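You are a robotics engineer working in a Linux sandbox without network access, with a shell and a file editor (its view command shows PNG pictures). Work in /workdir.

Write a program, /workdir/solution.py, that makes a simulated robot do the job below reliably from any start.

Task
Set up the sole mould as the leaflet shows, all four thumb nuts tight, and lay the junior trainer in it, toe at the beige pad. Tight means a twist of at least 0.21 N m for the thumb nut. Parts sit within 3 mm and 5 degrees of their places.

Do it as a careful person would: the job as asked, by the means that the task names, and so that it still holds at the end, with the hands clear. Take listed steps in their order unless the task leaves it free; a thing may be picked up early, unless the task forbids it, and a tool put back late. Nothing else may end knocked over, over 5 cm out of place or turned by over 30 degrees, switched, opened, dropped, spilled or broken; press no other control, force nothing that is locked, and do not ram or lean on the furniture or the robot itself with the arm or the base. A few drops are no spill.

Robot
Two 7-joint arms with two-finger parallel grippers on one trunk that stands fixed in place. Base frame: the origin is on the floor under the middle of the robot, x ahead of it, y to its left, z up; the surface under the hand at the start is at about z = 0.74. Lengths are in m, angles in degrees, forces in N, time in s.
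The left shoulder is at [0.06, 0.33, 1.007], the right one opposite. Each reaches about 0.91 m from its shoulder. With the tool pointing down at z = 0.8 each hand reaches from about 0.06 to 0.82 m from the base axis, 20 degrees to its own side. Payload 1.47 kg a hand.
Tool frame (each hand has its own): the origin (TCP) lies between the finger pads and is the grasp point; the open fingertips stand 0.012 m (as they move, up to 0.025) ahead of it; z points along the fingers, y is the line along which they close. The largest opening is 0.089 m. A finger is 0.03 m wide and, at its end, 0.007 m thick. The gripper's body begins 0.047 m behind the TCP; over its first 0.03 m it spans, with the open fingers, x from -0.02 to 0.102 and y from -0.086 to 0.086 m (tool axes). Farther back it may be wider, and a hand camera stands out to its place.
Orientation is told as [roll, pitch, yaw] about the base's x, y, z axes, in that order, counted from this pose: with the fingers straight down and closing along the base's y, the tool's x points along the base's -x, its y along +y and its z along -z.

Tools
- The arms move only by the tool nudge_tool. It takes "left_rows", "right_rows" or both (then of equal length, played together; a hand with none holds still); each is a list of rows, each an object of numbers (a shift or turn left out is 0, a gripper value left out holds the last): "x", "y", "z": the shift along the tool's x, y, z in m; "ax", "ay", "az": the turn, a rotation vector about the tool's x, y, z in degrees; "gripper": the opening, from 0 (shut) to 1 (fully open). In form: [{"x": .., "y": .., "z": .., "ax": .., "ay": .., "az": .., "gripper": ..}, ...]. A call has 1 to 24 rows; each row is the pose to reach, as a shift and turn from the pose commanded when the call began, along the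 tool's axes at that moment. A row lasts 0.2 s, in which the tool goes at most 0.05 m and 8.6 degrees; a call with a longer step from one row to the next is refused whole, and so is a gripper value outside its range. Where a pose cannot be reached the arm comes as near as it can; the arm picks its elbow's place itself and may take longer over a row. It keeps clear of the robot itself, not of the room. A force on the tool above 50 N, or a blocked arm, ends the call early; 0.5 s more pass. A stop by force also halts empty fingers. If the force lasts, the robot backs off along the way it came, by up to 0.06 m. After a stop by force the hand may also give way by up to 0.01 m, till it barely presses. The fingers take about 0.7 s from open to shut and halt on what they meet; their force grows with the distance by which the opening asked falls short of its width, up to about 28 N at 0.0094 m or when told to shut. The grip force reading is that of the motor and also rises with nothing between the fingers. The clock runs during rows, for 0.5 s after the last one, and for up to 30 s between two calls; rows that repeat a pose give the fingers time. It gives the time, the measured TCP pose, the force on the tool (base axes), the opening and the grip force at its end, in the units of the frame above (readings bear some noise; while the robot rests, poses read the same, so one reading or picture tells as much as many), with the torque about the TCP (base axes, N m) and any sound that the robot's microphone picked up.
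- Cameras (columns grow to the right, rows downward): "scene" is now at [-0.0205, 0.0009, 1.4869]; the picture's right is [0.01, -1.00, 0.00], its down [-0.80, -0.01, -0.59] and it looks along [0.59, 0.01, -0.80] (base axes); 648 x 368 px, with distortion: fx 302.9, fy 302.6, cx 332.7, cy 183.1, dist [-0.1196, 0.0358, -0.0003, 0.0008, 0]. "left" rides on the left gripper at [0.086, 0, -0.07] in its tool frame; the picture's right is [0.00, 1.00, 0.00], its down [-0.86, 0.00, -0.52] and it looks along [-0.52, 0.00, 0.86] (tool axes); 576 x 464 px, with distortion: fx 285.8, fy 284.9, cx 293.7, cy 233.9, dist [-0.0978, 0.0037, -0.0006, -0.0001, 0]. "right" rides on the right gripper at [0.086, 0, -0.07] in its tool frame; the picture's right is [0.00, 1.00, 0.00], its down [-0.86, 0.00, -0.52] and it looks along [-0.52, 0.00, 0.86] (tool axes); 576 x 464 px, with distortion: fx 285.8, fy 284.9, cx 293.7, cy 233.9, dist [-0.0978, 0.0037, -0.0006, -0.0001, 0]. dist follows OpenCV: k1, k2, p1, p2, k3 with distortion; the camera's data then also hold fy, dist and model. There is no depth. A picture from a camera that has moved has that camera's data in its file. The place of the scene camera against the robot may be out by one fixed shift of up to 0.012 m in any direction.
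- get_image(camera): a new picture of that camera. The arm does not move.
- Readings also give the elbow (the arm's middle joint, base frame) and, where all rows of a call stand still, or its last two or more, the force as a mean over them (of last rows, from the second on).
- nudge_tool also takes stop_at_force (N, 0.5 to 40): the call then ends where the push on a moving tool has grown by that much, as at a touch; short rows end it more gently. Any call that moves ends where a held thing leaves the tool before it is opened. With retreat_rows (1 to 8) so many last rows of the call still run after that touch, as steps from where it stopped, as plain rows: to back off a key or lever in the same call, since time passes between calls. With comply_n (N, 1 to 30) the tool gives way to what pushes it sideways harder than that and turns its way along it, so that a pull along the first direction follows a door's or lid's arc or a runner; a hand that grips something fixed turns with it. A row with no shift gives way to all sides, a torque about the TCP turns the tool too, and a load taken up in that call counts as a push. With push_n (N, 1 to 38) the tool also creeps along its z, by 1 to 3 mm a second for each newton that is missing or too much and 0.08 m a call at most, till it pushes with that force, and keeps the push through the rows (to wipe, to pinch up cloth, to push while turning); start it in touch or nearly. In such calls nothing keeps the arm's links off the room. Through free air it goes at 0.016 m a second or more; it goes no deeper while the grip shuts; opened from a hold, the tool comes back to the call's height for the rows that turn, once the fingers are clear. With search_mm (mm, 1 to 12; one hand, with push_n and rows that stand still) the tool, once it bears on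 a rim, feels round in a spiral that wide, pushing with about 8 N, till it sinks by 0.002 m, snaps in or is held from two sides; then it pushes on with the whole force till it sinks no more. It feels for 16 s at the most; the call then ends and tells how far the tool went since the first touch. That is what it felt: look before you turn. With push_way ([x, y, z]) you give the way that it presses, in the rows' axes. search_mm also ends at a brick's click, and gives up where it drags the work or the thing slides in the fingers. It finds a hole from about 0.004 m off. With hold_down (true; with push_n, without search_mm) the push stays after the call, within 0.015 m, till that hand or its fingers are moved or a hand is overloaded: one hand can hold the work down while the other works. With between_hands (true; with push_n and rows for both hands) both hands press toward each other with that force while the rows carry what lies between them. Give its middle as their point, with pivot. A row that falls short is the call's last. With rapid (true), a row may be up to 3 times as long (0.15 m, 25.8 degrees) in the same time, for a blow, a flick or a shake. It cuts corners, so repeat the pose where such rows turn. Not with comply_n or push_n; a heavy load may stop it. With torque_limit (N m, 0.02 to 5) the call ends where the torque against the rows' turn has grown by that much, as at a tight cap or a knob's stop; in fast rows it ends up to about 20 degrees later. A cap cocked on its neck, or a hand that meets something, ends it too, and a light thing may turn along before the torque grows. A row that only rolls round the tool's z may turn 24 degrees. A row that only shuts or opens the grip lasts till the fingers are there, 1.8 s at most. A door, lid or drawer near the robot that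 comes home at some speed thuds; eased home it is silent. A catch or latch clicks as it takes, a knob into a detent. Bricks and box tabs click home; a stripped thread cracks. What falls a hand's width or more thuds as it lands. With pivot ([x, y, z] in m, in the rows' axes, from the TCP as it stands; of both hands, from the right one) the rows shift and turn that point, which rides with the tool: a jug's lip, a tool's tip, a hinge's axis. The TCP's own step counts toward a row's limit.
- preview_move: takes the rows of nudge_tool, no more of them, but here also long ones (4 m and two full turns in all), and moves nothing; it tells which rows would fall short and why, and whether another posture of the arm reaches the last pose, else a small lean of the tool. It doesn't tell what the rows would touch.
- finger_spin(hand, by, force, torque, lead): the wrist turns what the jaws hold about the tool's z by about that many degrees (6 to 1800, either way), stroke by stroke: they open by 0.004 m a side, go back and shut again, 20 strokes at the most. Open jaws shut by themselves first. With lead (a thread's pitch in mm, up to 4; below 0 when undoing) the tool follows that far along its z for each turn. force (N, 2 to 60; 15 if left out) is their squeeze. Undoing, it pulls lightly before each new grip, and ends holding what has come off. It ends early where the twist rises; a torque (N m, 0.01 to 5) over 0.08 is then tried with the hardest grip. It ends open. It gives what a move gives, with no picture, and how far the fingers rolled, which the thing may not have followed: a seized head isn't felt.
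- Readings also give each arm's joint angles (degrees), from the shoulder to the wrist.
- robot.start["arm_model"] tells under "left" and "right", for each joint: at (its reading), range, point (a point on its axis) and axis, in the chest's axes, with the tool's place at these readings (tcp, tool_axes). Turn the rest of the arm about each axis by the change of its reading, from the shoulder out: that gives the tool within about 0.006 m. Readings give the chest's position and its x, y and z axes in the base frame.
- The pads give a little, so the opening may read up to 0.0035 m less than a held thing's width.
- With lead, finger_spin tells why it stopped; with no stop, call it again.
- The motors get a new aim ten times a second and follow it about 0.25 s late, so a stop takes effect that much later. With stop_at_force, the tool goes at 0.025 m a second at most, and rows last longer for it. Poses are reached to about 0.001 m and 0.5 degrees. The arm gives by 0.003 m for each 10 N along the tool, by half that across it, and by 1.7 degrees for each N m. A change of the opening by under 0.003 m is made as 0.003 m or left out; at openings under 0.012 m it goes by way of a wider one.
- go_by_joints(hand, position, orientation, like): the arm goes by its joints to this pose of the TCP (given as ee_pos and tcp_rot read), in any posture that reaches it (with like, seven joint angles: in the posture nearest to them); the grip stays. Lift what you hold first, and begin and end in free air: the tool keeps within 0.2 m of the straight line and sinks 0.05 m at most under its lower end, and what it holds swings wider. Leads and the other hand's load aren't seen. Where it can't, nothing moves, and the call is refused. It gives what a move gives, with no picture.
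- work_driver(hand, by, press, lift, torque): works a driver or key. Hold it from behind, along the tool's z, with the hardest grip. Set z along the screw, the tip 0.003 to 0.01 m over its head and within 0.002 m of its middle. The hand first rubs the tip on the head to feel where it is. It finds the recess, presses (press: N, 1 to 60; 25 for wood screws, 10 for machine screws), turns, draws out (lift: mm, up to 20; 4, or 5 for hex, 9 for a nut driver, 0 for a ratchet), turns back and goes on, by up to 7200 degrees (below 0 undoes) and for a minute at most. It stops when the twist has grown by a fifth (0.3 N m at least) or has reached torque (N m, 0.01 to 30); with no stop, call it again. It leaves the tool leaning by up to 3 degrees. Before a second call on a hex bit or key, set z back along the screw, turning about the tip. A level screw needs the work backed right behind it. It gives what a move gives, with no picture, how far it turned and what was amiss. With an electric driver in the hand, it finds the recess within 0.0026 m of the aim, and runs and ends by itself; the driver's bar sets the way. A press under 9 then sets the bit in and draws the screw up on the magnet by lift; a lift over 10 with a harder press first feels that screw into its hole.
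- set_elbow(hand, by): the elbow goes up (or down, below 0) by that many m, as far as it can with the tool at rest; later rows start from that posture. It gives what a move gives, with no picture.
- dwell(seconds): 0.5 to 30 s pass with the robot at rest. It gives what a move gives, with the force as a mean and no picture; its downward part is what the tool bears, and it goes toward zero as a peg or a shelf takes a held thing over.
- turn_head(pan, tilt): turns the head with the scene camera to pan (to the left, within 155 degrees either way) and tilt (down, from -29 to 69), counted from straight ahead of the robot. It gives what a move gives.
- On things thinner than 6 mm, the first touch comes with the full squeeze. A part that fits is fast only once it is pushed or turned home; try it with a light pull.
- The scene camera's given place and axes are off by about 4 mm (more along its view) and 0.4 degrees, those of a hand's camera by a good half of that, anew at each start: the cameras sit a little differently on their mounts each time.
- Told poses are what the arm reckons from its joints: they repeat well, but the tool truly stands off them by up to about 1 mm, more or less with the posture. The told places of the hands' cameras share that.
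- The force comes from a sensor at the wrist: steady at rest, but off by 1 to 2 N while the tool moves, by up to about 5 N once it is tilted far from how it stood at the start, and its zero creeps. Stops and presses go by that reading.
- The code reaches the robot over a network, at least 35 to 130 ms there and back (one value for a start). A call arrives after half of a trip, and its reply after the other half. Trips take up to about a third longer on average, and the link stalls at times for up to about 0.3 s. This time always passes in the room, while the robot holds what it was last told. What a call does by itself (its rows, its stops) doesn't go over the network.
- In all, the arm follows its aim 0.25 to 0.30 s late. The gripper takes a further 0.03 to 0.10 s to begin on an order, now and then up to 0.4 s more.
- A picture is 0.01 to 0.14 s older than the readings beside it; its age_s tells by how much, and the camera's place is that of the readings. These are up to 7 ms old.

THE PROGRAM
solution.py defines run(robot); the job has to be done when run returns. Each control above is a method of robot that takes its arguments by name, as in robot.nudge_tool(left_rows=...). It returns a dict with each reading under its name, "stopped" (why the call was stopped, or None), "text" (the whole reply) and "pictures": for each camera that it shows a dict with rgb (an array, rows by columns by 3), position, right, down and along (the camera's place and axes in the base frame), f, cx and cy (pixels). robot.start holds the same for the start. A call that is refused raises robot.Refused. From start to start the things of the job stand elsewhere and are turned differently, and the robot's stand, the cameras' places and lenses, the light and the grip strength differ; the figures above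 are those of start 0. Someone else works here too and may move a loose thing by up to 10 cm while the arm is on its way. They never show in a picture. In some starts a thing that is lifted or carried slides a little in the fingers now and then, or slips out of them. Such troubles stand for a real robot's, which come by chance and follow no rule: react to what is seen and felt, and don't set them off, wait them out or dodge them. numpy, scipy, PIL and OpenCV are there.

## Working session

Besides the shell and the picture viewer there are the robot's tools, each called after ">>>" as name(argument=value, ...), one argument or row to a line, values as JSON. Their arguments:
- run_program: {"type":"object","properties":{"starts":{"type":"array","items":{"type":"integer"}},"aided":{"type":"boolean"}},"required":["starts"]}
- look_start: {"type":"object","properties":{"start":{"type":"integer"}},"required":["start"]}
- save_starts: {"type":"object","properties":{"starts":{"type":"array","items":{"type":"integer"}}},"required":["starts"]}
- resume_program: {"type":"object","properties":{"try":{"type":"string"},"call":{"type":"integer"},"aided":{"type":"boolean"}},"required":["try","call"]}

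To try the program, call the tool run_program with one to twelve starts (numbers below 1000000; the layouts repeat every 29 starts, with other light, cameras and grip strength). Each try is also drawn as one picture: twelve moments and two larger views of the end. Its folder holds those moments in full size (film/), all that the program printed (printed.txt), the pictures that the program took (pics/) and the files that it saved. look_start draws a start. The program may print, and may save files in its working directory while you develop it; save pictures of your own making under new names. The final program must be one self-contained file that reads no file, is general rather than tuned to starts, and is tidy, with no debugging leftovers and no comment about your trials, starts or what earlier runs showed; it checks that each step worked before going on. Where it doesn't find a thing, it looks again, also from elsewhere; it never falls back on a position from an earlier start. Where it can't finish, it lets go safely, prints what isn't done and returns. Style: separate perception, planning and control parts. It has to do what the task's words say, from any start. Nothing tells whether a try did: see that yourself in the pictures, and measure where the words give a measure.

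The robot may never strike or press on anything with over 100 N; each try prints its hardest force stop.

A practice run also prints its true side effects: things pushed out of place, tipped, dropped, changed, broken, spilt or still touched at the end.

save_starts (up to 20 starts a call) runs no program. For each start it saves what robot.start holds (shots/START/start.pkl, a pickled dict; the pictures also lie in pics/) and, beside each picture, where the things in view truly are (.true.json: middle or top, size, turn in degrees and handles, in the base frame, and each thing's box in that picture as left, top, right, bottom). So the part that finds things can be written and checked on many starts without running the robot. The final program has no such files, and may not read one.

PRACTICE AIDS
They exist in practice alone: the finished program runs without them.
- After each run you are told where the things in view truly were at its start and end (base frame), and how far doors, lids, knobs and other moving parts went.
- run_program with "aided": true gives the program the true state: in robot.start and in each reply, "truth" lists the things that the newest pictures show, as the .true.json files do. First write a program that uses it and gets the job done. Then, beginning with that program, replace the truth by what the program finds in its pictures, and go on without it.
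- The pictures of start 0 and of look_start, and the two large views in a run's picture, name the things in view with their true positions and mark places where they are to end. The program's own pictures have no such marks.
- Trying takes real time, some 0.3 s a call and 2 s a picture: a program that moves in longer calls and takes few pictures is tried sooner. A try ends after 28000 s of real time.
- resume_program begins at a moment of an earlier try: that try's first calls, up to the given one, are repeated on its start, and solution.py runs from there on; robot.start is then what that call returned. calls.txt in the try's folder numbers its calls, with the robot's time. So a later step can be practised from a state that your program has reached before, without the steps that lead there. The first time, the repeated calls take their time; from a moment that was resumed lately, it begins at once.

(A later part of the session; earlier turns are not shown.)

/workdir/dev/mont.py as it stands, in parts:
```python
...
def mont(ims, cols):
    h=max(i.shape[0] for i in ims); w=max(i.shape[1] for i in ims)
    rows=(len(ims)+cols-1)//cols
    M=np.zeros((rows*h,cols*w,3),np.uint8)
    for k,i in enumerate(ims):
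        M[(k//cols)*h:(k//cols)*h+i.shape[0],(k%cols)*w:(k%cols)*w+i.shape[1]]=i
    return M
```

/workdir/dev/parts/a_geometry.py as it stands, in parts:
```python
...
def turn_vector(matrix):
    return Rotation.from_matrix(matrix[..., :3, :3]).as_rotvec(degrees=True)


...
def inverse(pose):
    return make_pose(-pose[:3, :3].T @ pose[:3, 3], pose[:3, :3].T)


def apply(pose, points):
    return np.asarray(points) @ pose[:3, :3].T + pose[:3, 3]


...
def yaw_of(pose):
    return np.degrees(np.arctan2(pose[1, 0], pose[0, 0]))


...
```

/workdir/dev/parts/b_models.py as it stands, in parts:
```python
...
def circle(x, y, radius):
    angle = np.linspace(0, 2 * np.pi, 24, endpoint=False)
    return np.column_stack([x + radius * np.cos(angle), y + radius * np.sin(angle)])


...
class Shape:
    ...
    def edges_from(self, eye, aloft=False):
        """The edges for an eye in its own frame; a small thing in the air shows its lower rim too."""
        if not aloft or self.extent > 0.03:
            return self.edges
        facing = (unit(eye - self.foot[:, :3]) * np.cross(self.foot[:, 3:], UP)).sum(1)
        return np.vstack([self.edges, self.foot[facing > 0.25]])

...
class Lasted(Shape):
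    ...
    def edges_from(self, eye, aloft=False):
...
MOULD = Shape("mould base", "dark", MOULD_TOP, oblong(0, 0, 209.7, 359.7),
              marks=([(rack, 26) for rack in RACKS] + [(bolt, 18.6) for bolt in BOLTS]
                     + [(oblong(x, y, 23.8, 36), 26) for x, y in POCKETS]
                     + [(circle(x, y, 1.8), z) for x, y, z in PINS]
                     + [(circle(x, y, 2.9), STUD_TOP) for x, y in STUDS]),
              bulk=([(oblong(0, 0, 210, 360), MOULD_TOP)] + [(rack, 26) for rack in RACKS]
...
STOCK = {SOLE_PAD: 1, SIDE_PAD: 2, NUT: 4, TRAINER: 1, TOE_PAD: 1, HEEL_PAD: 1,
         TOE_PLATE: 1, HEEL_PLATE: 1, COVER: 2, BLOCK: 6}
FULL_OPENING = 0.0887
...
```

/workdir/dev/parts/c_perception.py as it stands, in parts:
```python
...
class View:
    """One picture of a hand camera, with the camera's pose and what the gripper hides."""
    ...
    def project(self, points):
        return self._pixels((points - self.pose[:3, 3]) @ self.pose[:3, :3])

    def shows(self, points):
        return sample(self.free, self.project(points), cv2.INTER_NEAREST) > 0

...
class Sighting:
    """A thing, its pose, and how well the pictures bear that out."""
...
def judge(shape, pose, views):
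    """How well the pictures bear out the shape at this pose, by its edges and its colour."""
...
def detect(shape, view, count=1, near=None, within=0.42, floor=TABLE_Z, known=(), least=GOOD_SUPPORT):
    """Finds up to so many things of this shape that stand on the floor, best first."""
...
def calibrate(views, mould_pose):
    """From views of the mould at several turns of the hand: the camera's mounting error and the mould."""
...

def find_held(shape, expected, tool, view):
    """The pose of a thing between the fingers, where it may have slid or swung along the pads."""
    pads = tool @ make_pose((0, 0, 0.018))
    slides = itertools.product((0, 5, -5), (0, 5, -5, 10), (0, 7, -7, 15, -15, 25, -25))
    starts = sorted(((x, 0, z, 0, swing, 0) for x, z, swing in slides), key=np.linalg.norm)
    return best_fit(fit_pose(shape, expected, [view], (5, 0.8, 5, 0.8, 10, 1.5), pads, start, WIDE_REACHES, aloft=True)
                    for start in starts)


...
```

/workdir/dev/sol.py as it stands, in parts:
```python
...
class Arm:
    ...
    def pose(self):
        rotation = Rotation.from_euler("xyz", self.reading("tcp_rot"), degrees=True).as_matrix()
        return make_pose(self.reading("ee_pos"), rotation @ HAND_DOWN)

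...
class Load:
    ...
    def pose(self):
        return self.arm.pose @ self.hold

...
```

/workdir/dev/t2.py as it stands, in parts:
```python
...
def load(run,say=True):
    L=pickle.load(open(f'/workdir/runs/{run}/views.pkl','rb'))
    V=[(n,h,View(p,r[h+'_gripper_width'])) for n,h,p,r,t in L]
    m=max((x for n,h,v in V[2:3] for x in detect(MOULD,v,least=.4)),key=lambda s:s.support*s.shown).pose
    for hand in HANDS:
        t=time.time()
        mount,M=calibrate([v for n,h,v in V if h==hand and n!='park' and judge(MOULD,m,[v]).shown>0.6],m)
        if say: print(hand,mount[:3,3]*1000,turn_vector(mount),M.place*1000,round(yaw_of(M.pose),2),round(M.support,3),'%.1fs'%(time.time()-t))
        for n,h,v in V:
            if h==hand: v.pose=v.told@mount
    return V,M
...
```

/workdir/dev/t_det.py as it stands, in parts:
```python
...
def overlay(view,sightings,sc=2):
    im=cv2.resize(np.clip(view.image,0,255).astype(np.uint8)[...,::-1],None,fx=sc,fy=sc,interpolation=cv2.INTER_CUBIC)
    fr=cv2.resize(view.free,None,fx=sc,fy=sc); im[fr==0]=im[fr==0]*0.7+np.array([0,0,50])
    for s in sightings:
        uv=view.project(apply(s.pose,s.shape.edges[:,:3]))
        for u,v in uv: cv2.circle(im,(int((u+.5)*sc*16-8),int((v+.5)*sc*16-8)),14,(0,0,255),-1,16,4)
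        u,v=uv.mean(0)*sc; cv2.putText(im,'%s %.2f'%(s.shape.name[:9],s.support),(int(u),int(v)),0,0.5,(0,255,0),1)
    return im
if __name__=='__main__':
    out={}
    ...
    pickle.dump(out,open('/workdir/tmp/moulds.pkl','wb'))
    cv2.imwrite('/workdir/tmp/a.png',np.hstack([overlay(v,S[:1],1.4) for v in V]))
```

```bash
cd /workdir; grep -v '    \. ' runs/008_start0/log.txt | cut -c1-200 | head -90
```

```text
[0 0s] cpus 2
[20 42s] calib 7 [-0.13 -1.51  0.07] [-0.01  0.01 -0.05] [553.94  60.75 741.44] yaw -89.9 tilt 0.1 0.91 2.4s
[38 76s] calib 7 [-1.8  -0.52 -2.6 ] [-0.23 -0.09  0.03] [554.55  60.9  740.14] yaw -90.0 tilt 0.1 0.91 3.0s
[38 76s]   take_in 20 missing {} 10.7s
[38 76s] PLAN sole pad left site 0 lean 0 cost 0.5 open +15 [ 495.37 -239.46  740.08] yaw -90.0 tilt 0.1 -> [553.95  60.73 757.44] yaw -89.9 tilt 0.1  0.0s
[41 100s]   check sole pad d [-0.81  0.51  0.24] [-0.   -0.03  0.13] sup 1.00 vs truth [-0.45  1.05  0.32] 0.1 tilt 0  0.0s
[43 102s]   check sole pad d [ 0.07 -0.3   0.28] [ 0.01 -0.04 -0.03] sup 1.00 vs truth [-0.38  0.75  0.6 ] 0.1 tilt 0  0.0s
[48 110s]   held sole pad sup 0.75 shown 0.62 d(tool) [-3.07  0.05  3.89] [-0.02 -0.78  0.  ] vs truth [-3.26  0.83 -2.23] 0.0 tilt 0 0.9s
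[50 114s]   held sole pad sup 0.75 shown 0.63 d(tool) [-1.83 -0.26  0.6 ] [0.08 0.2  0.01] vs truth [-5.22  0.2  -2.52] 0.2 tilt 1 0.8s
[52 116s]   held sole pad sup 0.73 shown 0.63 d(tool) [ 1.04  0.18 -0.43] [ 0.01 -0.3  -0.01] vs truth [-4.06  0.07 -3.07] 0.2 tilt 0 0.8s
[54 118s]   held sole pad sup 0.73 shown 0.63 d(tool) [-0.9  -0.11  0.31] [ 0.01  0.12 -0.01] vs truth [-5.17  0.37 -2.69] 0.3 tilt 0 0.8s
[56 120s]   held sole pad sup 0.72 shown 0.63 d(tool) [ 1.34  0.24 -0.69] [-0.06 -0.14  0.01] vs truth [-3.95  0.25 -2.35] 0.2 tilt 0 0.9s
[58 122s]   held sole pad sup 0.73 shown 0.63 d(tool) [-0.89  0.31  0.57] [-0.01 -0.07  0.01] vs truth [-4.76  0.7  -2.59] -0.3 tilt 1 0.9s
[61 127s]   lower from [-0.7  -1.03 16.97] [-0.11 -0.18 -0.36] to 6.1 of 10.0 [-0.76 -1.03  6.14] [-0.11 -0.28 -0.36]
[63 128s]   held sole pad sup 0.70 shown 0.63 d(tool) [ 0.47 -0.49  0.26] [ 0.09 -0.91  0.02] vs truth [-4.42  0.72 -2.35] 0.2 tilt 1 0.8s
[65 129s]   held sole pad sup 0.72 shown 0.63 d(tool) [-0.47  0.38  0.08] [-0.06 -0.01 -0.  ] vs truth [-4.93  0.71 -3.16] 0.3 tilt 0 0.9s
[67 131s]   held sole pad sup 0.71 shown 0.63 d(tool) [ 0.54 -0.17  0.11] [ 0.03 -0.14 -0.03] vs truth [-4.48  0.68 -3.06] 0.3 tilt 0 0.9s
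[69 133s]   held sole pad sup 0.72 shown 0.63 d(tool) [-0.55 -0.03  0.13] [ 0.04 -0.09 -0.07] vs truth [-4.18  0.54 -2.74] -0.2 tilt 1 0.9s
[72 138s]   lower from [-0.12 -0.18 16.83] [ 0.1  -0.12 -0.27] to 6.1 of 10.0 [ 0.02 -0.16  6.09] [ 0.   -0.22 -0.18]
[74 139s]   held sole pad sup 0.74 shown 0.63 d(tool) [0.31 0.33 0.32] [ 0.02 -0.94  0.09] vs truth [-4.55  0.08 -2.78] -0.2 tilt 0 0.9s
[76 141s]   held sole pad sup 0.75 shown 0.63 d(tool) [ 0.76 -0.14 -0.45] [ 0.04 -0.19 -0.05] vs truth [-3.24 -0.01 -2.12] 0.3 tilt 0 0.9s
[78 143s]   held sole pad sup 0.70 shown 0.63 d(tool) [-0.16 -0.42 -0.03] [-0.08 -0.   -0.02] vs truth [-3.47  0.31 -2.73] 0.3 tilt 1 0.9s
[80 145s]   held sole pad sup 0.72 shown 0.64 d(tool) [-1.19  0.08  0.22] [-0.03  0.18  0.04] vs truth [-4.67  0.33 -2.11] 0.3 tilt 1 0.9s
[83 150s]   lower from [-0.62  0.61 16.45] [ 0.06 -0.07  0.17] to 6.6 of 10.0 [-0.23  0.01  6.59] [ 0.06 -0.27  0.17]
[85 151s]   held sole pad sup 0.70 shown 0.63 d(tool) [-0.34 -0.24  0.75] [ 0.08 -0.54 -0.01] vs truth [-5.12  0.35 -2.77] -0.1 tilt 0 1.0s
[87 153s]   held sole pad sup 0.71 shown 0.64 d(tool) [ 0.61  0.66 -0.62] [-0.11 -0.41  0.03] vs truth [-4.8   0.57 -2.42] -0.1 tilt 0 0.9s
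[89 155s]   held sole pad sup 0.71 shown 0.64 d(tool) [-0.03 -0.23  0.23] [ 0.    0.01 -0.06] vs truth [-3.94  0.8  -2.91] -0.0 tilt 1 0.9s
[92 160s]   lower from [-0.91  0.07 16.65] [-0.07  0.07 -0.11] to 5.8 of 10.0 [-1.57 -0.23  5.82] [-0.07 -0.03 -0.11]
[95 162s]   near sole pad sup 0.99 shown 0.83 d [ 1.2   0.29 -4.19] [ 0.05 -0.16 -0.05] vs truth [-0.42  0.79  1.07] -0.1 tilt 0 0.0s
[95 162s] PLAN wall block left site 0 lean 0 cost 0.3 open +15 [500.31 533.74 740.  ] yaw 80.7 tilt 0.0 -> [553.83 141.73 757.53] yaw -89.9 tilt 0.1  0.2s
[97 167s]   check wall block d [ 0.61 -0.12  0.05] [ 0.    0.03 -1.02] sup 0.99 vs truth [-1.07 -0.38  0.05] -0.3 tilt 0  0.0s
[99 169s]   check wall block d [-0.25 -0.13  0.3 ] [0.04 0.16 0.27] sup 0.96 vs truth [-1.29 -0.53  0.35] -0.0 tilt 0  0.0s
[104 174s]   held wall block sup 0.92 shown 0.47 d(tool) [ 0.58  0.17 -0.69] [ 0.1   0.46 -0.22] vs truth [-0.96 -0.6   0.93] 0.1 tilt 0 0.0s
[106 177s]   held wall block sup 1.00 shown 0.47 d(tool) [-0.95 -0.06  0.62] [-0.01  0.06  0.08] vs truth [-0.42  0.12  0.42] -0.1 tilt 1 0.0s
[108 178s]   held wall block sup 1.00 shown 0.47 d(tool) [ 0.67  0.04 -0.4 ] [-0.01 -0.24  0.15] vs truth [-0.16  0.58  1.42] -0.2 tilt 0 0.0s
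[110 179s]   held wall block sup 1.00 shown 0.47 d(tool) [-0.2   0.21 -0.35] [0.01 0.01 0.09] vs truth [-0.26  0.37  1.17] 0.2 tilt 0 0.0s
[111 182s]   lower from [-0.15 -0.34 16.65] [0.05 0.26 0.07] to 1.3 of 10.0 [-0.05 -0.34  1.35] [0.05 0.26 0.07]
[114 184s]   near wall block sup 1.00 shown 1.00 d [0.6  0.13 0.49] [ 0.01 -0.07 -0.01] vs truth [-0.57  0.5   1.37] 0.2 tilt 0 0.0s
[114 184s] PLAN wall block left site 0 lean 0 cost 0.4 open +15 [349.44 390.61 740.  ] yaw 11.1 tilt 0.0 -> [554.08 -20.27 757.35] yaw 90.1 tilt 0.1  0.2s
[116 189s]   check wall block d [0.99 0.05 0.17] [-0.1  -0.02 -0.93] sup 1.00 vs truth [-0.57 -0.32  0.17] 0.2 tilt 0  0.0s
[118 191s]   check wall block d [ 0.27 -0.1   0.23] [-0.08 -0.01  0.28] sup 0.99 vs truth [-0.3 -0.4  0.4] 0.5 tilt 0  0.0s
[123 197s]   held wall block sup 1.00 shown 0.47 d(tool) [ 0.43  0.36 -0.88] [ 0.11 -0.11 -0.5 ] vs truth [-0.51  0.11  1.08] -0.0 tilt 0 0.0s
[125 203s]   held wall block sup 1.00 shown 0.47 d(tool) [-0.14  0.15  0.3 ] [-0.07  0.49  0.31] vs truth [-0.12  0.19  1.18] 0.0 tilt 1 0.0s
[127 204s]   held wall block sup 1.00 shown 0.47 d(tool) [ 0.3  -0.26 -0.4 ] [-0.05  0.1   0.01] vs truth [-0.19  0.86  0.78] 0.0 tilt 0 0.0s
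[129 205s]   held wall block sup 0.98 shown 0.47 d(tool) [ 0.15  0.3  -0.32] [-0.    0.01 -0.01] vs truth [0.38 0.77 1.7 ] 0.0 tilt 0 0.0s
[132 210s]   lower from [ 0.26  0.09 17.35] [ 0.16  0.14 -0.04] to 2.0 of 10.0 [ 0.42 -0.27  2.05] [ 0.06  0.04 -0.04]
[135 212s]   near wall block sup 0.99 shown 1.00 d [-0.06  0.19  0.03] [ 0.01 -0.12  0.03] vs truth [-0.56  0.62  1.43] 0.1 tilt 0 0.0s
[135 212s] PLAN wall block left site 0 lean 8 cost 1.3 open +15 [766.18 291.11 740.01] yaw 34.0 tilt 0.0 -> [595.83 141.79 757.5 ] yaw 90.1 tilt 0.1  0.8s
[137 217s]   check wall block d [-0.01 -0.08  0.16] [0.06 0.04 0.03] sup 1.00 vs truth [-0.83  1.02  0.18] -0.0 tilt 0  0.1s
[139 219s]   check wall block d [0.22 0.12 0.12] [-0.02 -0.02 -0.27] sup 1.00 vs truth [-0.61  1.14  0.29] -0.3 tilt 0  0.0s
[144 224s]   held wall block sup 0.97 shown 0.47 d(tool) [ 0.65  0.21 -0.3 ] [-0.09  0.12  0.15] vs truth [-0.95 -0.15  0.58] -0.4 tilt 0 0.0s
[146 228s]   held wall block sup 0.46 shown 0.46 d(tool) [ 0.83 -0.33 -2.37] [-0.   -2.15 -0.25] vs truth [0.42 0.74 3.63] 0.4 tilt 0 0.8s
[146 228s] MISHAP the wall block is not in the fingers as it was taken
[148 232s]   lower from [0.85 0.16 8.49] [-0.3  -0.38  0.09] to 1.0 of 0.0 [ 0.16 -0.11  0.98] [-0.26 -0.25  0.11]
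[151 235s]   near wall block sup 1.00 shown 1.00 d [-0.46  0.33 -0.42] [ 0.05 -0.04  0.16] vs truth [-0.37  0.26  0.56] 0.3 tilt 0 0.0s
[151 235s] PLAN wall block left site 0 lean 0 cost 0.8 open +15 [727.69 292.22 740.56] yaw 120.3 tilt 0.4 -> [596.08 -20.21 757.32] yaw 90.1 tilt 0.1  0.4s
[153 237s]   check wall block d [-0.04  0.15  0.07] [ 0.   -0.   -0.06] sup 1.00 vs truth [-0.41  0.41  0.63] 0.2 tilt 0  0.0s
[155 240s]   check wall block d [0.2  0.11 0.12] [-0.04  0.09  0.05] sup 0.99 vs truth [-0.2   0.53  0.75] 0.3 tilt 0 LOST ['wall block'] 0.0s
[160 245s]   held wall block sup 1.00 shown 0.47 d(tool) [-0.09  0.35 -0.46] [ 0.08  0.04 -0.03] vs truth [0.   0.16 0.71] 0.3 tilt 0 0.0s
[162 249s]   held wall block sup 0.97 shown 0.47 d(tool) [0.17 0.13 0.61] [ 0.08  0.08 -0.05] vs truth [-0.6   0.24  1.11] 0.4 tilt 0 0.0s
[164 251s]   held wall block sup 0.89 shown 0.47 d(tool) [-0.13 -0.15 -0.33] [0.04 0.1  0.05] vs truth [-0.55  0.19  1.14] -0.0 tilt 0 0.8s
[167 256s]   lower from [ 0.36 -0.59 16.82] [ 0.03 -0.01 -0.1 ] to 1.6 of 10.0 [ 1.2  -0.26  1.62] [-0.07 -0.21 -0.1 ]
[170 260s]   near wall block sup 0.99 shown 1.00 d [0.1  0.21 0.06] [ 0.06 -0.01 -0.2 ] vs truth [-0.66  0.74  1.  ] -0.2 tilt 0 0.0s
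[173 268s]   take_in [] missing {'wall block': 1} 0.2s
[175 272s]   take_in [('wall block', '[758.1  150.73 740.01] yaw 0.3 tilt 0.0', np.float64(1.0))] missing {} 0.4s
[175 272s] PLAN wall block left site 0 lean 16 cost 1.4 open +15 [832.21 402.67 740.32] yaw 103.2 tilt 0.2 -> [595.83 141.79 757.5 ] yaw -89.9 tilt 0.1  0.4s
[178 281s]   check wall block d [-0.29 -0.65 -0.02] [ 0.   -0.01  0.37] sup 1.00 vs truth [-1.1   0.98  0.29] 0.6 tilt 0  0.0s
[180 283s]   check wall block d [0. 0. 0.] [0. 0. 0.] sup 0.64 vs truth [-1.1   0.98  0.29] 0.6 tilt 0 LOST ['wall block'] 0.2s
[180 283s] MISHAP the wall block has been moved
[182 286s]   take_in [('wall block', '[831.88 401.96 740.04] yaw 103.6 tilt 0.0', np.float64(1.0))] missing {} 0.4s
[182 286s] PLAN wall block left site 0 lean 16 cost 1.4 open +15 [831.88 401.96 740.04] yaw 103.6 tilt 0.0 -> [595.83 141.79 757.5 ] yaw 90.1 tilt 0.1  0.4s
[184 289s]   check wall block d [-0.05  0.08  0.03] [-0.   -0.01  0.29] sup 0.98 vs truth [-1.17  1.05  0.07] 0.9 tilt 0  0.0s
[186 291s]   check wall block d [0. 0. 0.] [0. 0. 0.] sup 0.38 vs truth [-1.17  1.05  0.07] 0.9 tilt 0 LOST ['wall block'] 0.2s
[186 291s] MISHAP the wall block has been moved
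[188 294s]   take_in [('wall block', '[832.   401.9  740.01] yaw 103.4 tilt 0.0', np.float64(1.0))] missing {} 0.4s
[188 294s] PLAN wall block left site 0 lean 16 cost 1.4 open +15 [832.   401.9  740.01] yaw 103.4 tilt 0.0 -> [595.83 141.79 757.5 ] yaw 90.1 tilt 0.1  0.4s
[190 297s]   check wall block d [ 0.09  0.06 -0.01] [ 0.01 -0.02  0.16] sup 0.98 vs truth [-0.92  0.96 -0.  ] 0.6 tilt 0  0.0s
[192 300s]   check wall block d [-0.32 -0.36  0.14] [-0.01  0.06 -0.16] sup 0.74 vs truth [-1.22  0.6   0.14] 0.4 tilt 0  0.2s
[197 305s]   held wall block sup 0.08 shown 0.48 d(tool) [ 2.09 -0.04 -0.76] [ 0.03  2.27 -0.21] vs truth [-0.59  0.75  1.32] 0.6 tilt 0 0.9s
[197 305s] MISHAP the wall block is not in the fingers as it was taken
[199 311s]   lower from [ 0.51 -0.04  9.08] [ 0.1  -0.35  0.05] to 0.4 of 0.0 [ 0.64 -0.11  0.37] [ 0.   -0.25  0.03]
[202 313s]   near wall block sup 0.85 shown 1.00 d [ 0.24  0.01 -0.05] [-0.36  0.21  0.24] vs truth [-1.13 -0.02  0.32] 0.3 tilt 0 0.1s
[202 313s] PLAN wall block left site 0 lean 16 cost 1.3 open +15 [808.88 387.9  740.32] yaw 90.3 tilt 0.4 -> [595.83 141.79 757.5 ] yaw -89.9 tilt 0.1  0.4s
[204 316s]   check wall block d [ 0.33 -0.14  0.09] [-0.01  0.04  0.35] sup 1.00 vs truth [-0.8  -0.16  0.41] 0.6 tilt 0  0.0s
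[206 318s]   check wall block d [0. 0. 0.] [0. 0. 0.] sup 0.35 vs truth [-0.8  -0.16  0.41] 0.6 tilt 0 LOST ['wall block'] 0.1s
[206 318s] MISHAP the wall block has been moved
[208 321s]   take_in [('wall block', '[808.91 388.15 740.02] yaw 90.2 tilt 0.0', np.float64(1.0))] missing {} 0.5s
[208 321s] PLAN wall block left site 0 lean 16 cost 1.3 open +15 [808.91 388.15 740.02] yaw 90.2 tilt 0.0 -> [595.83 141.79 757.5 ] yaw 90.1 tilt 0.1  0.4s
[210 324s]   check wall block d [0.11 0.05 0.05] [-0.   -0.   -0.22] sup 0.98 vs truth [-0.98  0.2   0.08] -0.0 tilt 0  0.0s
[212 326s]   check wall block d [0. 0. 0.] [0. 0. 0.] sup 0.49 vs truth [-0.98  0.2   0.08] -0.0 tilt 0 LOST ['wall block'] 0.1s
```

```bash
cd /workdir/dev; cat ../runs/008_start0/pics/048_left.json; cat > rv.py <<'EOF'
from t_det import *; from mont import mont; import glob, os
np.set_printoptions(precision=2,suppress=True,linewidth=200)
SH={s.name:s for s in list(STOCK)+[MOULD]}
def rdir(run): return glob.glob(f'/workdir/runs/{run}*')[0] if not os.path.isdir(f'/workdir/runs/{run}') else f'/workdir/runs/{run}'
def pic(run,n):
    f=glob.glob(f'{rdir(run)}/pics/{n:03d}_*.png')[0]; d=json.load(open(f[:-3]+'json')); d['rgb']=cv2.imread(f)[...,::-1]; return d
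def recs(run): return pickle.load(open(f'{rdir(run)}/rec.pkl','rb'))
def view(run,r):
    v=View(pic(run,r['n']),r['opening'],table_colour=r['colour']); v.told=r['told']; v.pose=r['pose']; return v
def crop(v,S,size=330,extra=(),pad=1.5):
    uv=v.project(apply(S[0].pose,S[0].shape.edges[:,:3])); uv=uv[uv[:,0]>-90]; lo,hi=np.maximum(uv.min(0),0),np.minimum(uv.max(0),(576,464))
    c=(lo+hi)/2; h=max((hi-lo).max()/2*pad,30); h=min(h,260); sc=size/2/h
    A=np.array([[sc,0,size/2-c[0]*sc],[0,sc,size/2-c[1]*sc]])
    im=cv2.warpAffine(np.clip(v.image,0,255).astype(np.uint8)[...,::-1],A,(size,size),flags=cv2.INTER_CUBIC)
    for s,col in zip(S,[(0,0,255),(0,255,0),(255,0,255)]):
        e=s.shape.edges_from(apply(inverse(s.pose),v.pose[:3,3]),True); P=apply(s.pose,e[:,:3])
        for u,w in v.project(P)[v.shows(P)]@A[:,:2].T+A[:,2]: cv2.circle(im,(int(u*16),int(w*16)),14,col,-1,16,4)
    return im
def show(run,ns,size=400,cols=4):
    R={r['n']:r for r in recs(run)}; ims=[]
    for n in ns:
        r=R[n]; v=view(run,r); im=crop(v,[Sighting(SH[r['shape']],r['got']),Sighting(SH[r['shape']],r['expected'])],size)
        cv2.putText(im,'%d %s'%(n,r['kind']),(4,16),0,0.55,(255,255,0),1); ims.append(im)
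    cv2.imwrite('/workdir/tmp/a.png',mont(ims,cols))
if __name__=='__main__': show(sys.argv[1],[int(x) for x in sys.argv[2:]],size=int(os.environ.get('SZ',400)),cols=int(os.environ.get('C',4)))
EOF
SZ=520 C=3 python3 rv.py 008_start0 48 50 106 146 186 197
```

```text
cat: ../runs/008_start0/pics/048_left.json: No such file or directory
Traceback (most recent call last):
  File "/workdir/dev/rv.py", line 25, in <module>
    if __name__=='__main__': show(sys.argv[1],[int(x) for x in sys.argv[2:]],size=int(os.environ.get('SZ',400)),cols=int(os.environ.get('C',4)))
                             ~~~~^^^^^^^^^^^^^^^^^^^^^^^^^^^^^^^^^^^^^^^^^^^^^^^^^^^^^^^^^^^^^^^^^^^^^^^^^^^^^^^^^^^^^^^^^^^^^^^^^^^^^^^^^^^^^^^
  File "/workdir/dev/rv.py", line 22, in show
    r=R[n]; v=view(run,r); im=crop(v,[Sighting(SH[r['shape']],r['got']),Sighting(SH[r['shape']],r['expected'])],size)
              ~~~~^^^^^^^
  File "/workdir/dev/rv.py", line 9, in view
    v=View(pic(run,r['n']),r['opening'],table_colour=r['colour']); v.told=r['told']; v.pose=r['pose']; return v
           ~~~^^^^^^^^^^^^
  File "/workdir/dev/rv.py", line 6, in pic
    f=glob.glob(f'{rdir(run)}/pics/{n:03d}_*.png')[0]; d=json.load(open(f[:-3]+'json')); d['rgb']=cv2.imread(f)[...,::-1]; return d
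      ~~~~~~~~~~~~~~~~~~~~~~~~~~~~~~~~~~~~~~~~~~~~^^^
IndexError: list index out of range
```

View /workdir/tmp/a.png

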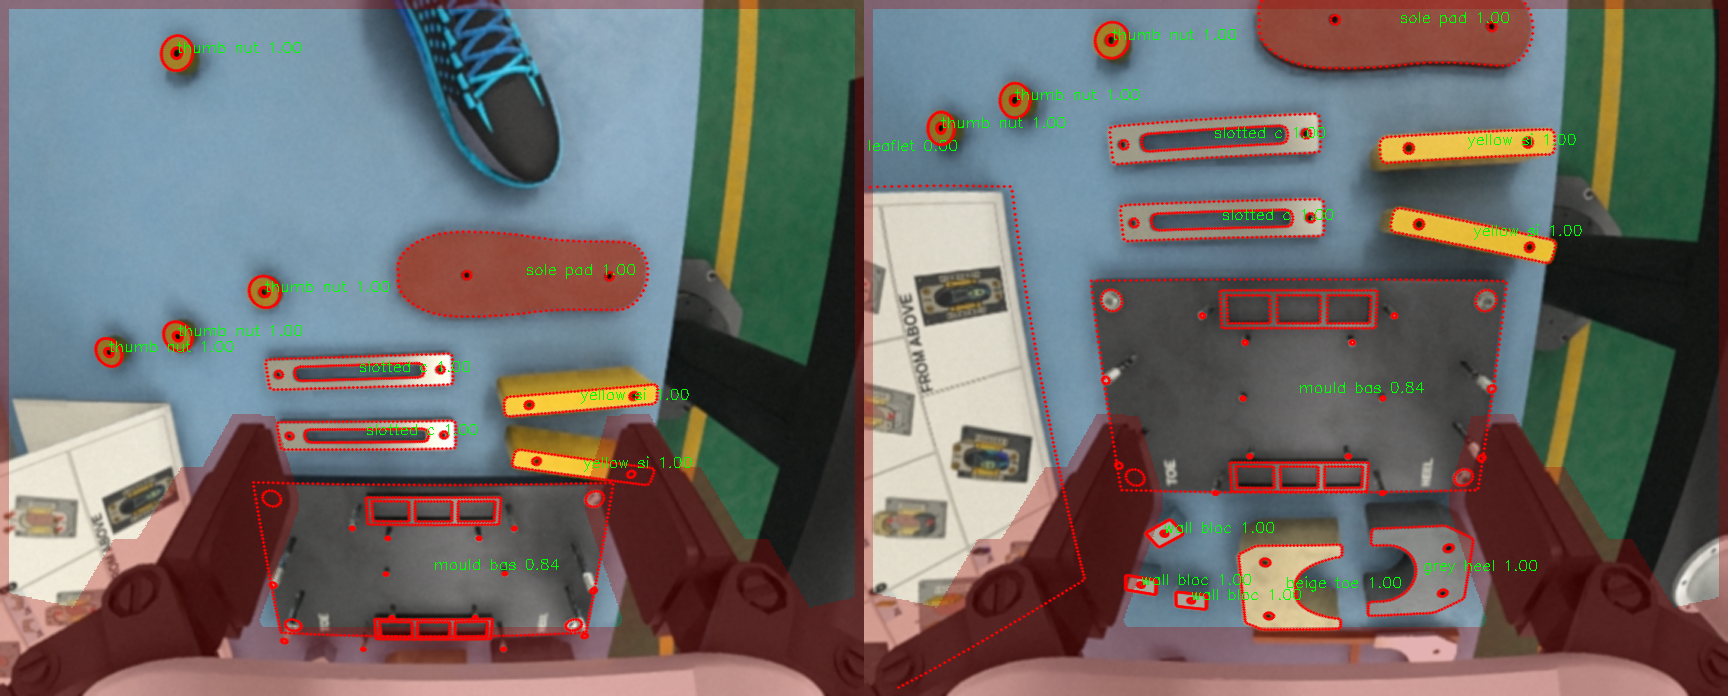

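```bash
cd /workdir/runs/008_start0; ls pics | head -70 | tr '\n' ' '; ls pics | wc -l; sed -n 1,8p calls.txt | cut -c1-150; sed -n 44,52p calls.txt | cut -c1-100; cat pics/$(ls pics | grep json | sed -n 20p); du -sh pics; df -h /workdir | tail -1; ls ../008_start13/pics | wc -l
```

```text
000_left.json 000_left.png 000_right.json 000_right.png 000_scene.json 000_scene.png 007_left.json 007_left.png 010_left.json 010_left.png 012_left.json 012_left.png 016_left.json 016_left.png 019_left.json 019_left.png 021_left.json 021_left.png 024_left.json 024_left.png 026_left.json 026_left.png 030_right.json 030_right.png 032_right.json 032_right.png 035_right.json 035_right.png 039_right.json 039_right.png 042_right.json 042_right.png 044_right.json 044_right.png 047_right.json 047_right.png 049_right.json 049_right.png 054_left.json 054_left.png 056_left.json 056_left.png 062_left.json 062_left.png 065_left.json 065_left.png 067_left.json 067_left.png 069_left.json 069_left.png 071_left.json 071_left.png 074_left.json 074_left.png 079_left.json 079_left.png 082_left.json 082_left.png 084_left.json 084_left.png 086_left.json 086_left.png 092_left.json 092_left.png 094_left.json 094_left.png 096_left.json 096_left.png 099_left.json 099_left.png 228
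1 5.4 s nudge_tool
2 8.1 s nudge_tool
3 13.5 s nudge_tool
4 16.9 s nudge_tool
5 17.0 s get_image
6 18.7 s nudge_tool
7 18.8 s get_image
8 20.4 s nudge_tool
44 103.5 s nudge_tool
45 106.9 s nudge_tool
46 108.5 s nudge_tool
47 109.9 s nudge_tool
48 110.0 s get_image
49 114.4 s nudge_tool
50 114.5 s get_image
51 116.4 s nudge_tool
52 116.5 s get_image
{"position": [0.5381, -0.2399, 0.9485], "right": [-0.0005, -1.0, -0.0042], "down": [-0.856, -0.0017, 0.5169], "along": [-0.5169, 0.0039, -0.856], "f": 285.8, "cx": 293.7, "cy": 233.9, "fy": 284.9, "dist": [-0.0978, 0.0037, -0.0006, -0.0001, 0], "model": "radial", "age_s": 0.035}42M	pics
/dev/vda        252G  2.1G   80G   3% /
728
```

```bash
cd /workdir/dev; python3 - <<'EOF'
s=open('rv.py').read()
s=s.replace("""    f=glob.glob(f'{rdir(run)}/pics/{n:03d}_*.png')[0]; d=""","""    ns=[int(l.split()[0]) for l in open(rdir(run)+'/calls.txt') if 'get_image' in l]
    fs=sorted((f for f in glob.glob(f'{rdir(run)}/pics/*.png') if '/000_' not in f),key=lambda f:int(os.path.basename(f).split('_')[0]))
    f=fs[ns.index(n)-len(ns)]; d=""")
open('rv.py','w').write(s)
EOF
SZ=520 C=3 python3 rv.py 008_start0 48 50 106 146 186 197
```

```text
(no output)
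```

View /workdir/tmp/a.png

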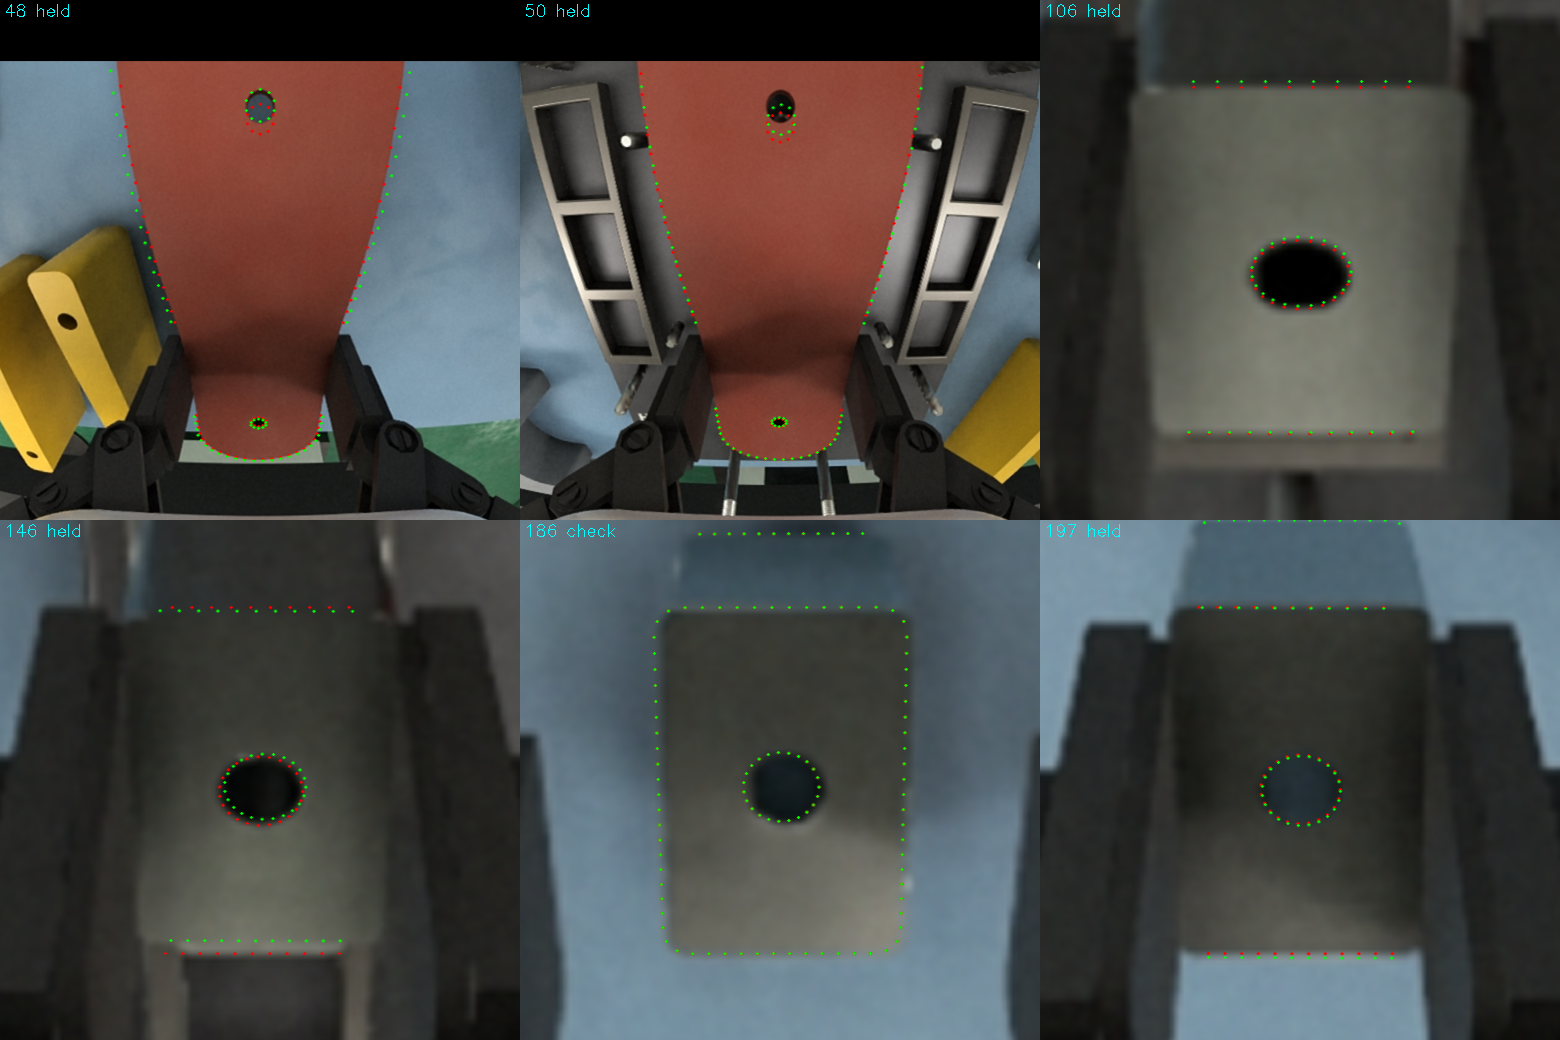

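```bash
cd /workdir; grep -v '    \. ' runs/008_start13/log.txt | grep -E 'calib|PLAN|lower|near|MISHAP|take_in' | cut -c1-175 | head -48; sed -n '/^\[13[0-9] /,/^\[150 /p' runs/008_start13/log.txt | cut -c1-230 | head -30
```

```text
[21 44s] calib 7 [-2.6  -0.68 -5.04] [0.09 0.29 0.01] [606.17  59.3  739.77] yaw -89.8 tilt 0.3 0.62 2.4s
[39 78s] calib 7 [-1.41  0.16  0.31] [-0.22  0.21 -0.07] [605.9   59.57 740.3 ] yaw -90.0 tilt 0.0 0.88 2.8s
[39 78s]   take_in 20 missing {} 8.9s
[39 78s] PLAN sole pad right site 0 lean 0 cost 0.9 open +15 [ 529.97 -247.9   739.88] yaw -89.8 tilt 0.1 -> [605.89  59.58 756.3 ] yaw -90.0 tilt 0.0  0.1s
[61 122s]   lower from [-0.4  -0.11 14.89] [-0.12 -0.01  0.14] to 6.8 of 10.0 [-0.61 -0.01  6.82] [-0.12 -0.21  0.14]
[70 132s]   lower from [-0.16 -0.3  16.52] [-0.13 -0.11 -0.06] to 6.5 of 10.0 [-0.47  0.23  6.46] [-0.13 -0.31 -0.16]
[81 144s]   lower from [ 0.82 -0.45 16.88] [ 0.07  0.23 -0.02] to 6.3 of 10.0 [ 1.01 -0.25  6.31] [ 0.07  0.03 -0.02]
[86 150s]   lower from [-1.61  0.   16.77] [ 0.17  0.9  -0.03] to 5.4 of 10.0 [-1.97  0.34  5.44] [ 0.18  0.8  -0.13]
[89 152s]   near sole pad sup 1.00 shown 0.81 d [ 1.25 -0.07 -3.48] [-0.03 -0.83  0.26] vs truth [ 1.17 -0.17  0.26] 0.1 tilt 0 0.0s
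[89 152s] PLAN wall block left site 0 lean 0 cost 0.1 open +15 [730.92 501.91 740.01] yaw 103.8 tilt 0.0 -> [605.97 140.24 756.04] yaw -89.8 tilt 0.3  0.1s
[104 175s]   lower from [ 0.33  0.2  18.47] [ 0.13 -0.03  0.03] to 9.6 of 10.0 [ 0.53 -0.1   9.57] [ 0.13 -0.03  0.03]
[107 178s]   lower from [ 0.06 -0.25 16.43] [-0.33  0.1  -0.05] to 9.3 of 10.0 [0.36 0.05 9.33] [-0.33  0.1   0.05]
[110 180s]   lower from [ 1.15 -0.46 17.2 ] [0.24 0.07 0.09] to 9.8 of 10.0 [ 0.55 -0.86  9.8 ] [ 0.24  0.07 -0.01]
[117 186s]   lower from [-1.1   0.12 17.2 ] [-0.28  0.08 -0.03] to 8.2 of 10.0 [-0.8   0.42  8.2 ] [-0.28  0.08 -0.03]
[122 191s]   lower from [ 0.06  1.02 16.91] [ 0.32 -0.43  0.09] to 7.9 of 10.0 [-0.68  0.35  7.91] [ 0.22 -0.23 -0.01]
[125 194s]   lower from [ 0.42 -0.72 17.09] [-0.27 -0.03 -0.06] to 9.7 of 10.0 [ 1.68 -1.43  9.69] [-0.27 -0.13 -0.06]
[130 198s]   lower from [ 0.87  1.4  17.29] [ 0.3  -0.11 -0.07] to 9.0 of 10.0 [-0.5   1.04  8.99] [ 0.2  -0.01 -0.07]
[139 204s]   lower from [-1.24 -1.01 17.27] [ 0.3  -0.01  0.36] to 9.3 of 10.0 [-0.57 -1.41  9.27] [ 0.3  -0.11  0.36]
[142 207s]   lower from [ 1.22 -1.23 17.17] [-0.18  0.02 -0.24] to 9.7 of 10.0 [ 1.99 -1.23  9.67] [-0.18 -0.08 -0.24]
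[145 210s]   lower from [-1.7   1.07 16.6 ] [0.15 0.19 0.06] to -0.6 of 10.0 [-1.73  2.03 -0.61] [-0.05  0.09 -0.14]
[148 213s]   near wall block sup 1.00 shown 1.00 d [-0.37 -0.76  1.05] [-0.04  0.03  0.32] vs truth [-1.07  0.5  -1.51] 0.4 tilt 0 0.0s
[148 213s] PLAN wall block left site 0 lean 0 cost 0.1 open +15 [745.6  212.29 740.  ] yaw 123.3 tilt 0.0 -> [606.48 -21.75 755.5 ] yaw 90.2 tilt 0.3  0.1s
[162 231s]   lower from [-0.41  0.33 16.26] [ 0.08 -0.02 -0.05] to 9.0 of 10.0 [-1.48  0.03  8.97] [ 0.08  0.08 -0.15]
[165 234s]   lower from [ 0.27  0.29 17.18] [0.16 0.05 0.49] to 9.9 of 10.0 [0.87 0.26 9.88] [-0.04 -0.25  0.49]
[168 237s]   lower from [ 1.72  0.2  16.36] [ 0.   -0.35  0.13] to 10.0 of 10.0 [ 2.69 -0.27  9.95] [-0.1  -0.45  0.12]
[175 244s]   lower from [-0.93  0.27 16.85] [-0.13  0.35 -0.09] to 8.8 of 10.0 [-1.43  0.27  8.85] [-0.13  0.35 -0.09]
[178 247s]   lower from [ 0.22  1.46 17.32] [ 0.36 -0.12 -0.07] to 9.7 of 10.0 [1.06 0.82 9.72] [ 0.16 -0.32 -0.07]
[181 250s]   lower from [-0.77 -0.92 16.84] [ 0.27  0.17 -0.13] to 10.0 of 10.0 [-0.07 -1.29 10.04] [ 0.17  0.17 -0.13]
[186 253s]   lower from [ 1.29  0.91 17.01] [-0.34 -0.3  -0.  ] to 9.4 of 10.0 [2.16 0.81 9.41] [-0.34 -0.4  -0.  ]
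[193 259s]   lower from [-1.49 -1.1  16.72] [-0.09  0.34 -0.09] to 10.2 of 10.0 [-0.59 -1.5  10.22] [-0.09  0.34 -0.09]
[198 263s]   lower from [ 1.48 -0.76 17.02] [-0.14 -0.15 -0.13] to 9.9 of 10.0 [ 1.78 -1.26  9.92] [-0.14 -0.15 -0.03]
[205 270s]   lower from [-0.81  1.32 17.16] [-0.13 -0.2   0.01] to 8.5 of 10.0 [-1.91  1.62  8.46] [-0.13 -0.2   0.01]
[205 270s] MISHAP the wall block does not go in
[207 276s]   lower from [ 0.53 -0.27 60.46] [0.16 0.19 0.29] to 0.1 of 0.0 [ 0.43 -0.57  0.06] [0.16 0.19 0.29]
[210 278s]   near wall block sup 1.00 shown 1.00 d [ 1.55  0.26 -0.73] [-0.03 -0.1   0.01] vs truth [-1.    0.66 -0.67] 0.3 tilt 0 0.0s
[210 278s] PLAN wall block left site 0 lean 0 cost 0.2 open +15 [725.07 303.39 739.28] yaw 84.3 tilt 0.3 -> [606.48 -21.75 755.5 ] yaw 90.2 tilt 0.3  0.5s
[224 298s]   lower from [-0.53 -0.07 16.22] [ 0.02 -0.23  0.09] to 9.9 of 10.0 [-0.63 -0.47  9.92] [ 0.02 -0.23  0.09]
[227 301s]   lower from [ 0.18  0.08 16.27] [0.06 0.32 0.2 ] to 10.6 of 10.0 [ 1.45 -0.92 10.56] [0.06 0.22 0.2 ]
[234 306s]   lower from [ 1.11  0.3  17.34] [-0.04 -0.24 -0.14] to 10.1 of 10.0 [ 2.31 -0.3  10.14] [-0.04 -0.24 -0.14]
[239 310s]   lower from [-1.19  0.41 16.34] [ 0.06 -0.03 -0.29] to 8.7 of 10.0 [-1.29  0.51  8.74] [ 0.06 -0.03 -0.29]
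[244 314s]   lower from [-0.17  1.57 17.89] [ 0.03 -0.06  0.17] to 9.1 of 10.0 [-0.47  1.07  9.09] [ 0.03 -0.06  0.17]
[253 321s]   lower from [-0.53 -0.9  16.58] [0.09 0.11 0.33] to 10.5 of 10.0 [ 0.17 -1.97 10.48] [-0.01  0.1   0.33]
[258 324s]   lower from [ 0.84  1.03 16.3 ] [ 0.04 -0.01 -0.13] to 9.8 of 10.0 [1.61 0.47 9.79] [-0.06 -0.11 -0.13]
[263 329s]   lower from [-1.19 -0.96 17.53] [ 0.01  0.06 -0.09] to 10.0 of 10.0 [-0.52 -0.96 10.03] [ 0.01 -0.04 -0.09]
[268 334s]   lower from [ 1.17 -1.1  17.57] [0.06 0.07 0.25] to 10.2 of 10.0 [ 1.74 -1.2  10.16] [ 0.06 -0.03  0.25]
[275 340s]   lower from [-1.65  1.5  16.69] [-0.06 -0.07 -0.12] to 7.7 of 10.0 [-2.32  1.4   7.69] [-0.06  0.03 -0.12]
[275 340s] MISHAP the wall block does not go in
[277 346s]   lower from [ 0.93 -0.19 60.57] [-0.13  0.1   0.26] to -0.6 of 0.0 [ 1.23  0.31 -0.63] [-0.13  0.1   0.26]
[130 198s]    . nudge l 8 {'stop_at_force': 4.5} [606.7 140.  803.5] F [-1.0, 0.4, -0.6] T [-0.07, -0.03, -0.01] w 0.0221 27.5 j [ 26  32  -7 101   4  47  16] STOP stopped in row 6 (left hand): the force on the tool changed by as 
[130 198s]   lower from [ 0.87  1.4  17.29] [ 0.3  -0.11 -0.07] to 9.0 of 10.0 [-0.5   1.04  8.99] [ 0.2  -0.01 -0.07]
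[131 199s]    . nudge l 1  [606.3 138.9 811.7] F [-0.2, -0.1, -1.0] T [0.01, -0.04, -0.01] w 0.0221 28.0 j [ 26  31  -7 101   5  48  16]  
[132 199s]   held wall block sup 1.00 shown 0.48 d(tool) [ 0.64  0.08 -0.15] [ 0.04 -0.01  0.01] vs truth [-1.25  0.77 -1.63] 0.1 tilt 0 0.0s
[133 200s]    . nudge l 1  [606.6 137.8 811.7] F [-0.3, 0.1, -1.5] T [-0.02, -0.05, 0.0] w 0.0221 27.7 j [ 26  31  -7 101   5  48  16]  
[134 200s]   held wall block sup 1.00 shown 0.48 d(tool) [-0.37  0.04  0.23] [ 0.03 -0.01  0.04] vs truth [-1.32  0.62 -1.86] 0.1 tilt 0 0.0s
[135 201s]    . nudge l 1  [605.3 138.8 811.5] F [-0.1, 0.0, -1.6] T [0.0, -0.01, 0.0] w 0.0221 28.0 j [ 26  31  -7 101   5  48  16]  
[136 201s]   held wall block sup 1.00 shown 0.48 d(tool) [ 0.15 -0.41  0.42] [-0.02 -0.03  0.03] vs truth [-1.46  1.04 -1.48] 0.0 tilt 0 0.0s
[137 202s]    . nudge l 1  [605.7 137.8 812.2] F [-0.3, 0.0, -1.1] T [0.0, -0.05, 0.0] w 0.0221 27.8 j [ 26  31  -7 101   4  48  17]  
[138 202s]   held wall block sup 1.00 shown 0.48 d(tool) [-0.15  0.13 -0.08] [ 0.04  0.04 -0.  ] vs truth [-1.23  0.13 -1.69] 0.5 tilt 1 0.0s
[139 204s]    . nudge l 8 {'stop_at_force': 4.5} [606.3 137.4 804.2] F [0.0, 0.0, 0.1] T [-0.01, -0.05, 0.0] w 0.0221 28.1 j [ 26  32  -7 101   4  47  17] STOP stopped in row 6 (left hand): the force on the tool changed by as much
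[139 204s]   lower from [-1.24 -1.01 17.27] [ 0.3  -0.01  0.36] to 9.3 of 10.0 [-0.57 -1.41  9.27] [ 0.3  -0.11  0.36]
[140 205s]    . nudge l 1  [607.9 138.  811.8] F [0.1, 0.3, -1.0] T [-0.06, 0.0, 0.0] w 0.0221 28.1 j [ 25  32  -7 100   5  48  16]  
[141 205s]   held wall block sup 1.00 shown 0.48 d(tool) [ 0.24  0.09 -0.31] [ 0.02 -0.03  0.09] vs truth [-1.77  1.01 -1.79] -0.1 tilt 0 0.0s
[142 207s]    . nudge l 8 {'stop_at_force': 4.5} [608.6 138.  804.3] F [-0.4, 0.1, 0.3] T [-0.01, -0.1, 0.0] w 0.0221 28.1 j [ 25  32  -7 101   5  47  16] STOP stopped in row 6 (left hand): the force on the tool changed by as much
[142 207s]   lower from [ 1.22 -1.23 17.17] [-0.18  0.02 -0.24] to 9.7 of 10.0 [ 1.99 -1.23  9.67] [-0.18 -0.08 -0.24]
[143 208s]    . nudge l 1  [605.2 139.3 812.5] F [-0.1, -0.5, -0.7] T [0.04, -0.02, 0.0] w 0.0221 28.0 j [ 26  31  -7 101   4  48  17]  
[144 208s]   held wall block sup 1.00 shown 0.47 d(tool) [-0.08 -0.72  1.29] [-0.07  0.03  0.11] vs truth [-1.66  0.24 -1.36] 0.2 tilt 0 0.0s
[145 210s]    . nudge l 8 {'stop_at_force': 4.5} [605.1 140.4 795.3] F [0.2, -0.1, 0.1] T [-0.03, -0.09, 0.0] w 0.0221 27.8 j [ 25  33  -7 102   5  46  16]  
[145 210s]   lower from [-1.7   1.07 16.6 ] [0.15 0.19 0.06] to -0.6 of 10.0 [-1.73  2.03 -0.61] [-0.05  0.09 -0.14]
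[146 211s]    . nudge l 1  [604.7 140.5 794.9] F [-0.1, 0.0, -0.3] T [0.0, -0.02, 0.0] w 0.0285 0.0 j [ 25  33  -7 102   5  46  16]  
[147 213s]    . nudge l 4  [604.6 140.7 840.2] F [0.1, -0.1, 0.1] T [0.02, 0.0, -0.01] w 0.0285 0.0 j [ 26  28  -7 100   4  51  17]  
[148 213s]   near wall block sup 1.00 shown 1.00 d [-0.37 -0.76  1.05] [-0.04  0.03  0.32] vs truth [-1.07  0.5  -1.51] 0.4 tilt 0 0.0s
[148 213s] PLAN wall block left site 0 lean 0 cost 0.1 open +15 [745.6  212.29 740.  ] yaw 123.3 tilt 0.0 -> [606.48 -21.75 755.5 ] yaw 90.2 tilt 0.3  0.1s
[149 216s]    . nudge l 9  [745.7 212.2 856.8] F [-0.3, -0.2, 0.3] T [0.02, -0.05, -0.01] w 0.0371 0.1 j [ 16  56 -12  52  11  74  39]  
[150 216s]   check wall block d [-1.92 -0.61 -0.08] [ 0.   -0.01  0.4 ] sup 1.00 vs truth [-0.32 -0.32 -0.08] 0.7 tilt 0  0.1s
```

```bash
cd /workdir/dev; cat > t7.py <<'EOF'
from rv import *
def first_views(run,n=16):
    ns=[int(l.split()[0]) for l in open(rdir(run)+'/calls.txt') if 'get_image' in l][:n]
    return [View(pic(run,k),FULL_OPENING) for k in ns]
if __name__=='__main__':
    V=first_views('008_start13')[:8]
    m=[x for v in V[2::-1] for x in detect(MOULD,v,least=.4)][0]; print(m.place,yaw_of(m.pose),m.support)
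    U=[v for v in V if judge(MOULD,m.pose,[v]).shown>.55]
    mount,M=calibrate(U,m.pose); print(mount[:3,3]*1000,turn_vector(mount),M.place,M.support,[round(judge(MOULD,M.pose,[v]).support,2) for v in U])
    cv2.imwrite('/workdir/tmp/a.png',mont([overlay(v,[M],1) for v in U[1:]],3))
EOF
python3 t7.py
```

```text
[0.61 0.06 0.74] -89.794323480914 0.6314392671272484
[-2.63 -0.67 -5.01] [0.09 0.3  0.01] [0.61 0.06 0.74] 0.6142316894342826 [np.float64(0.81), np.float64(0.77), np.float64(0.75), np.float64(0.51), np.float64(0.42), np.float64(0.54), np.float64(0.47)]
```

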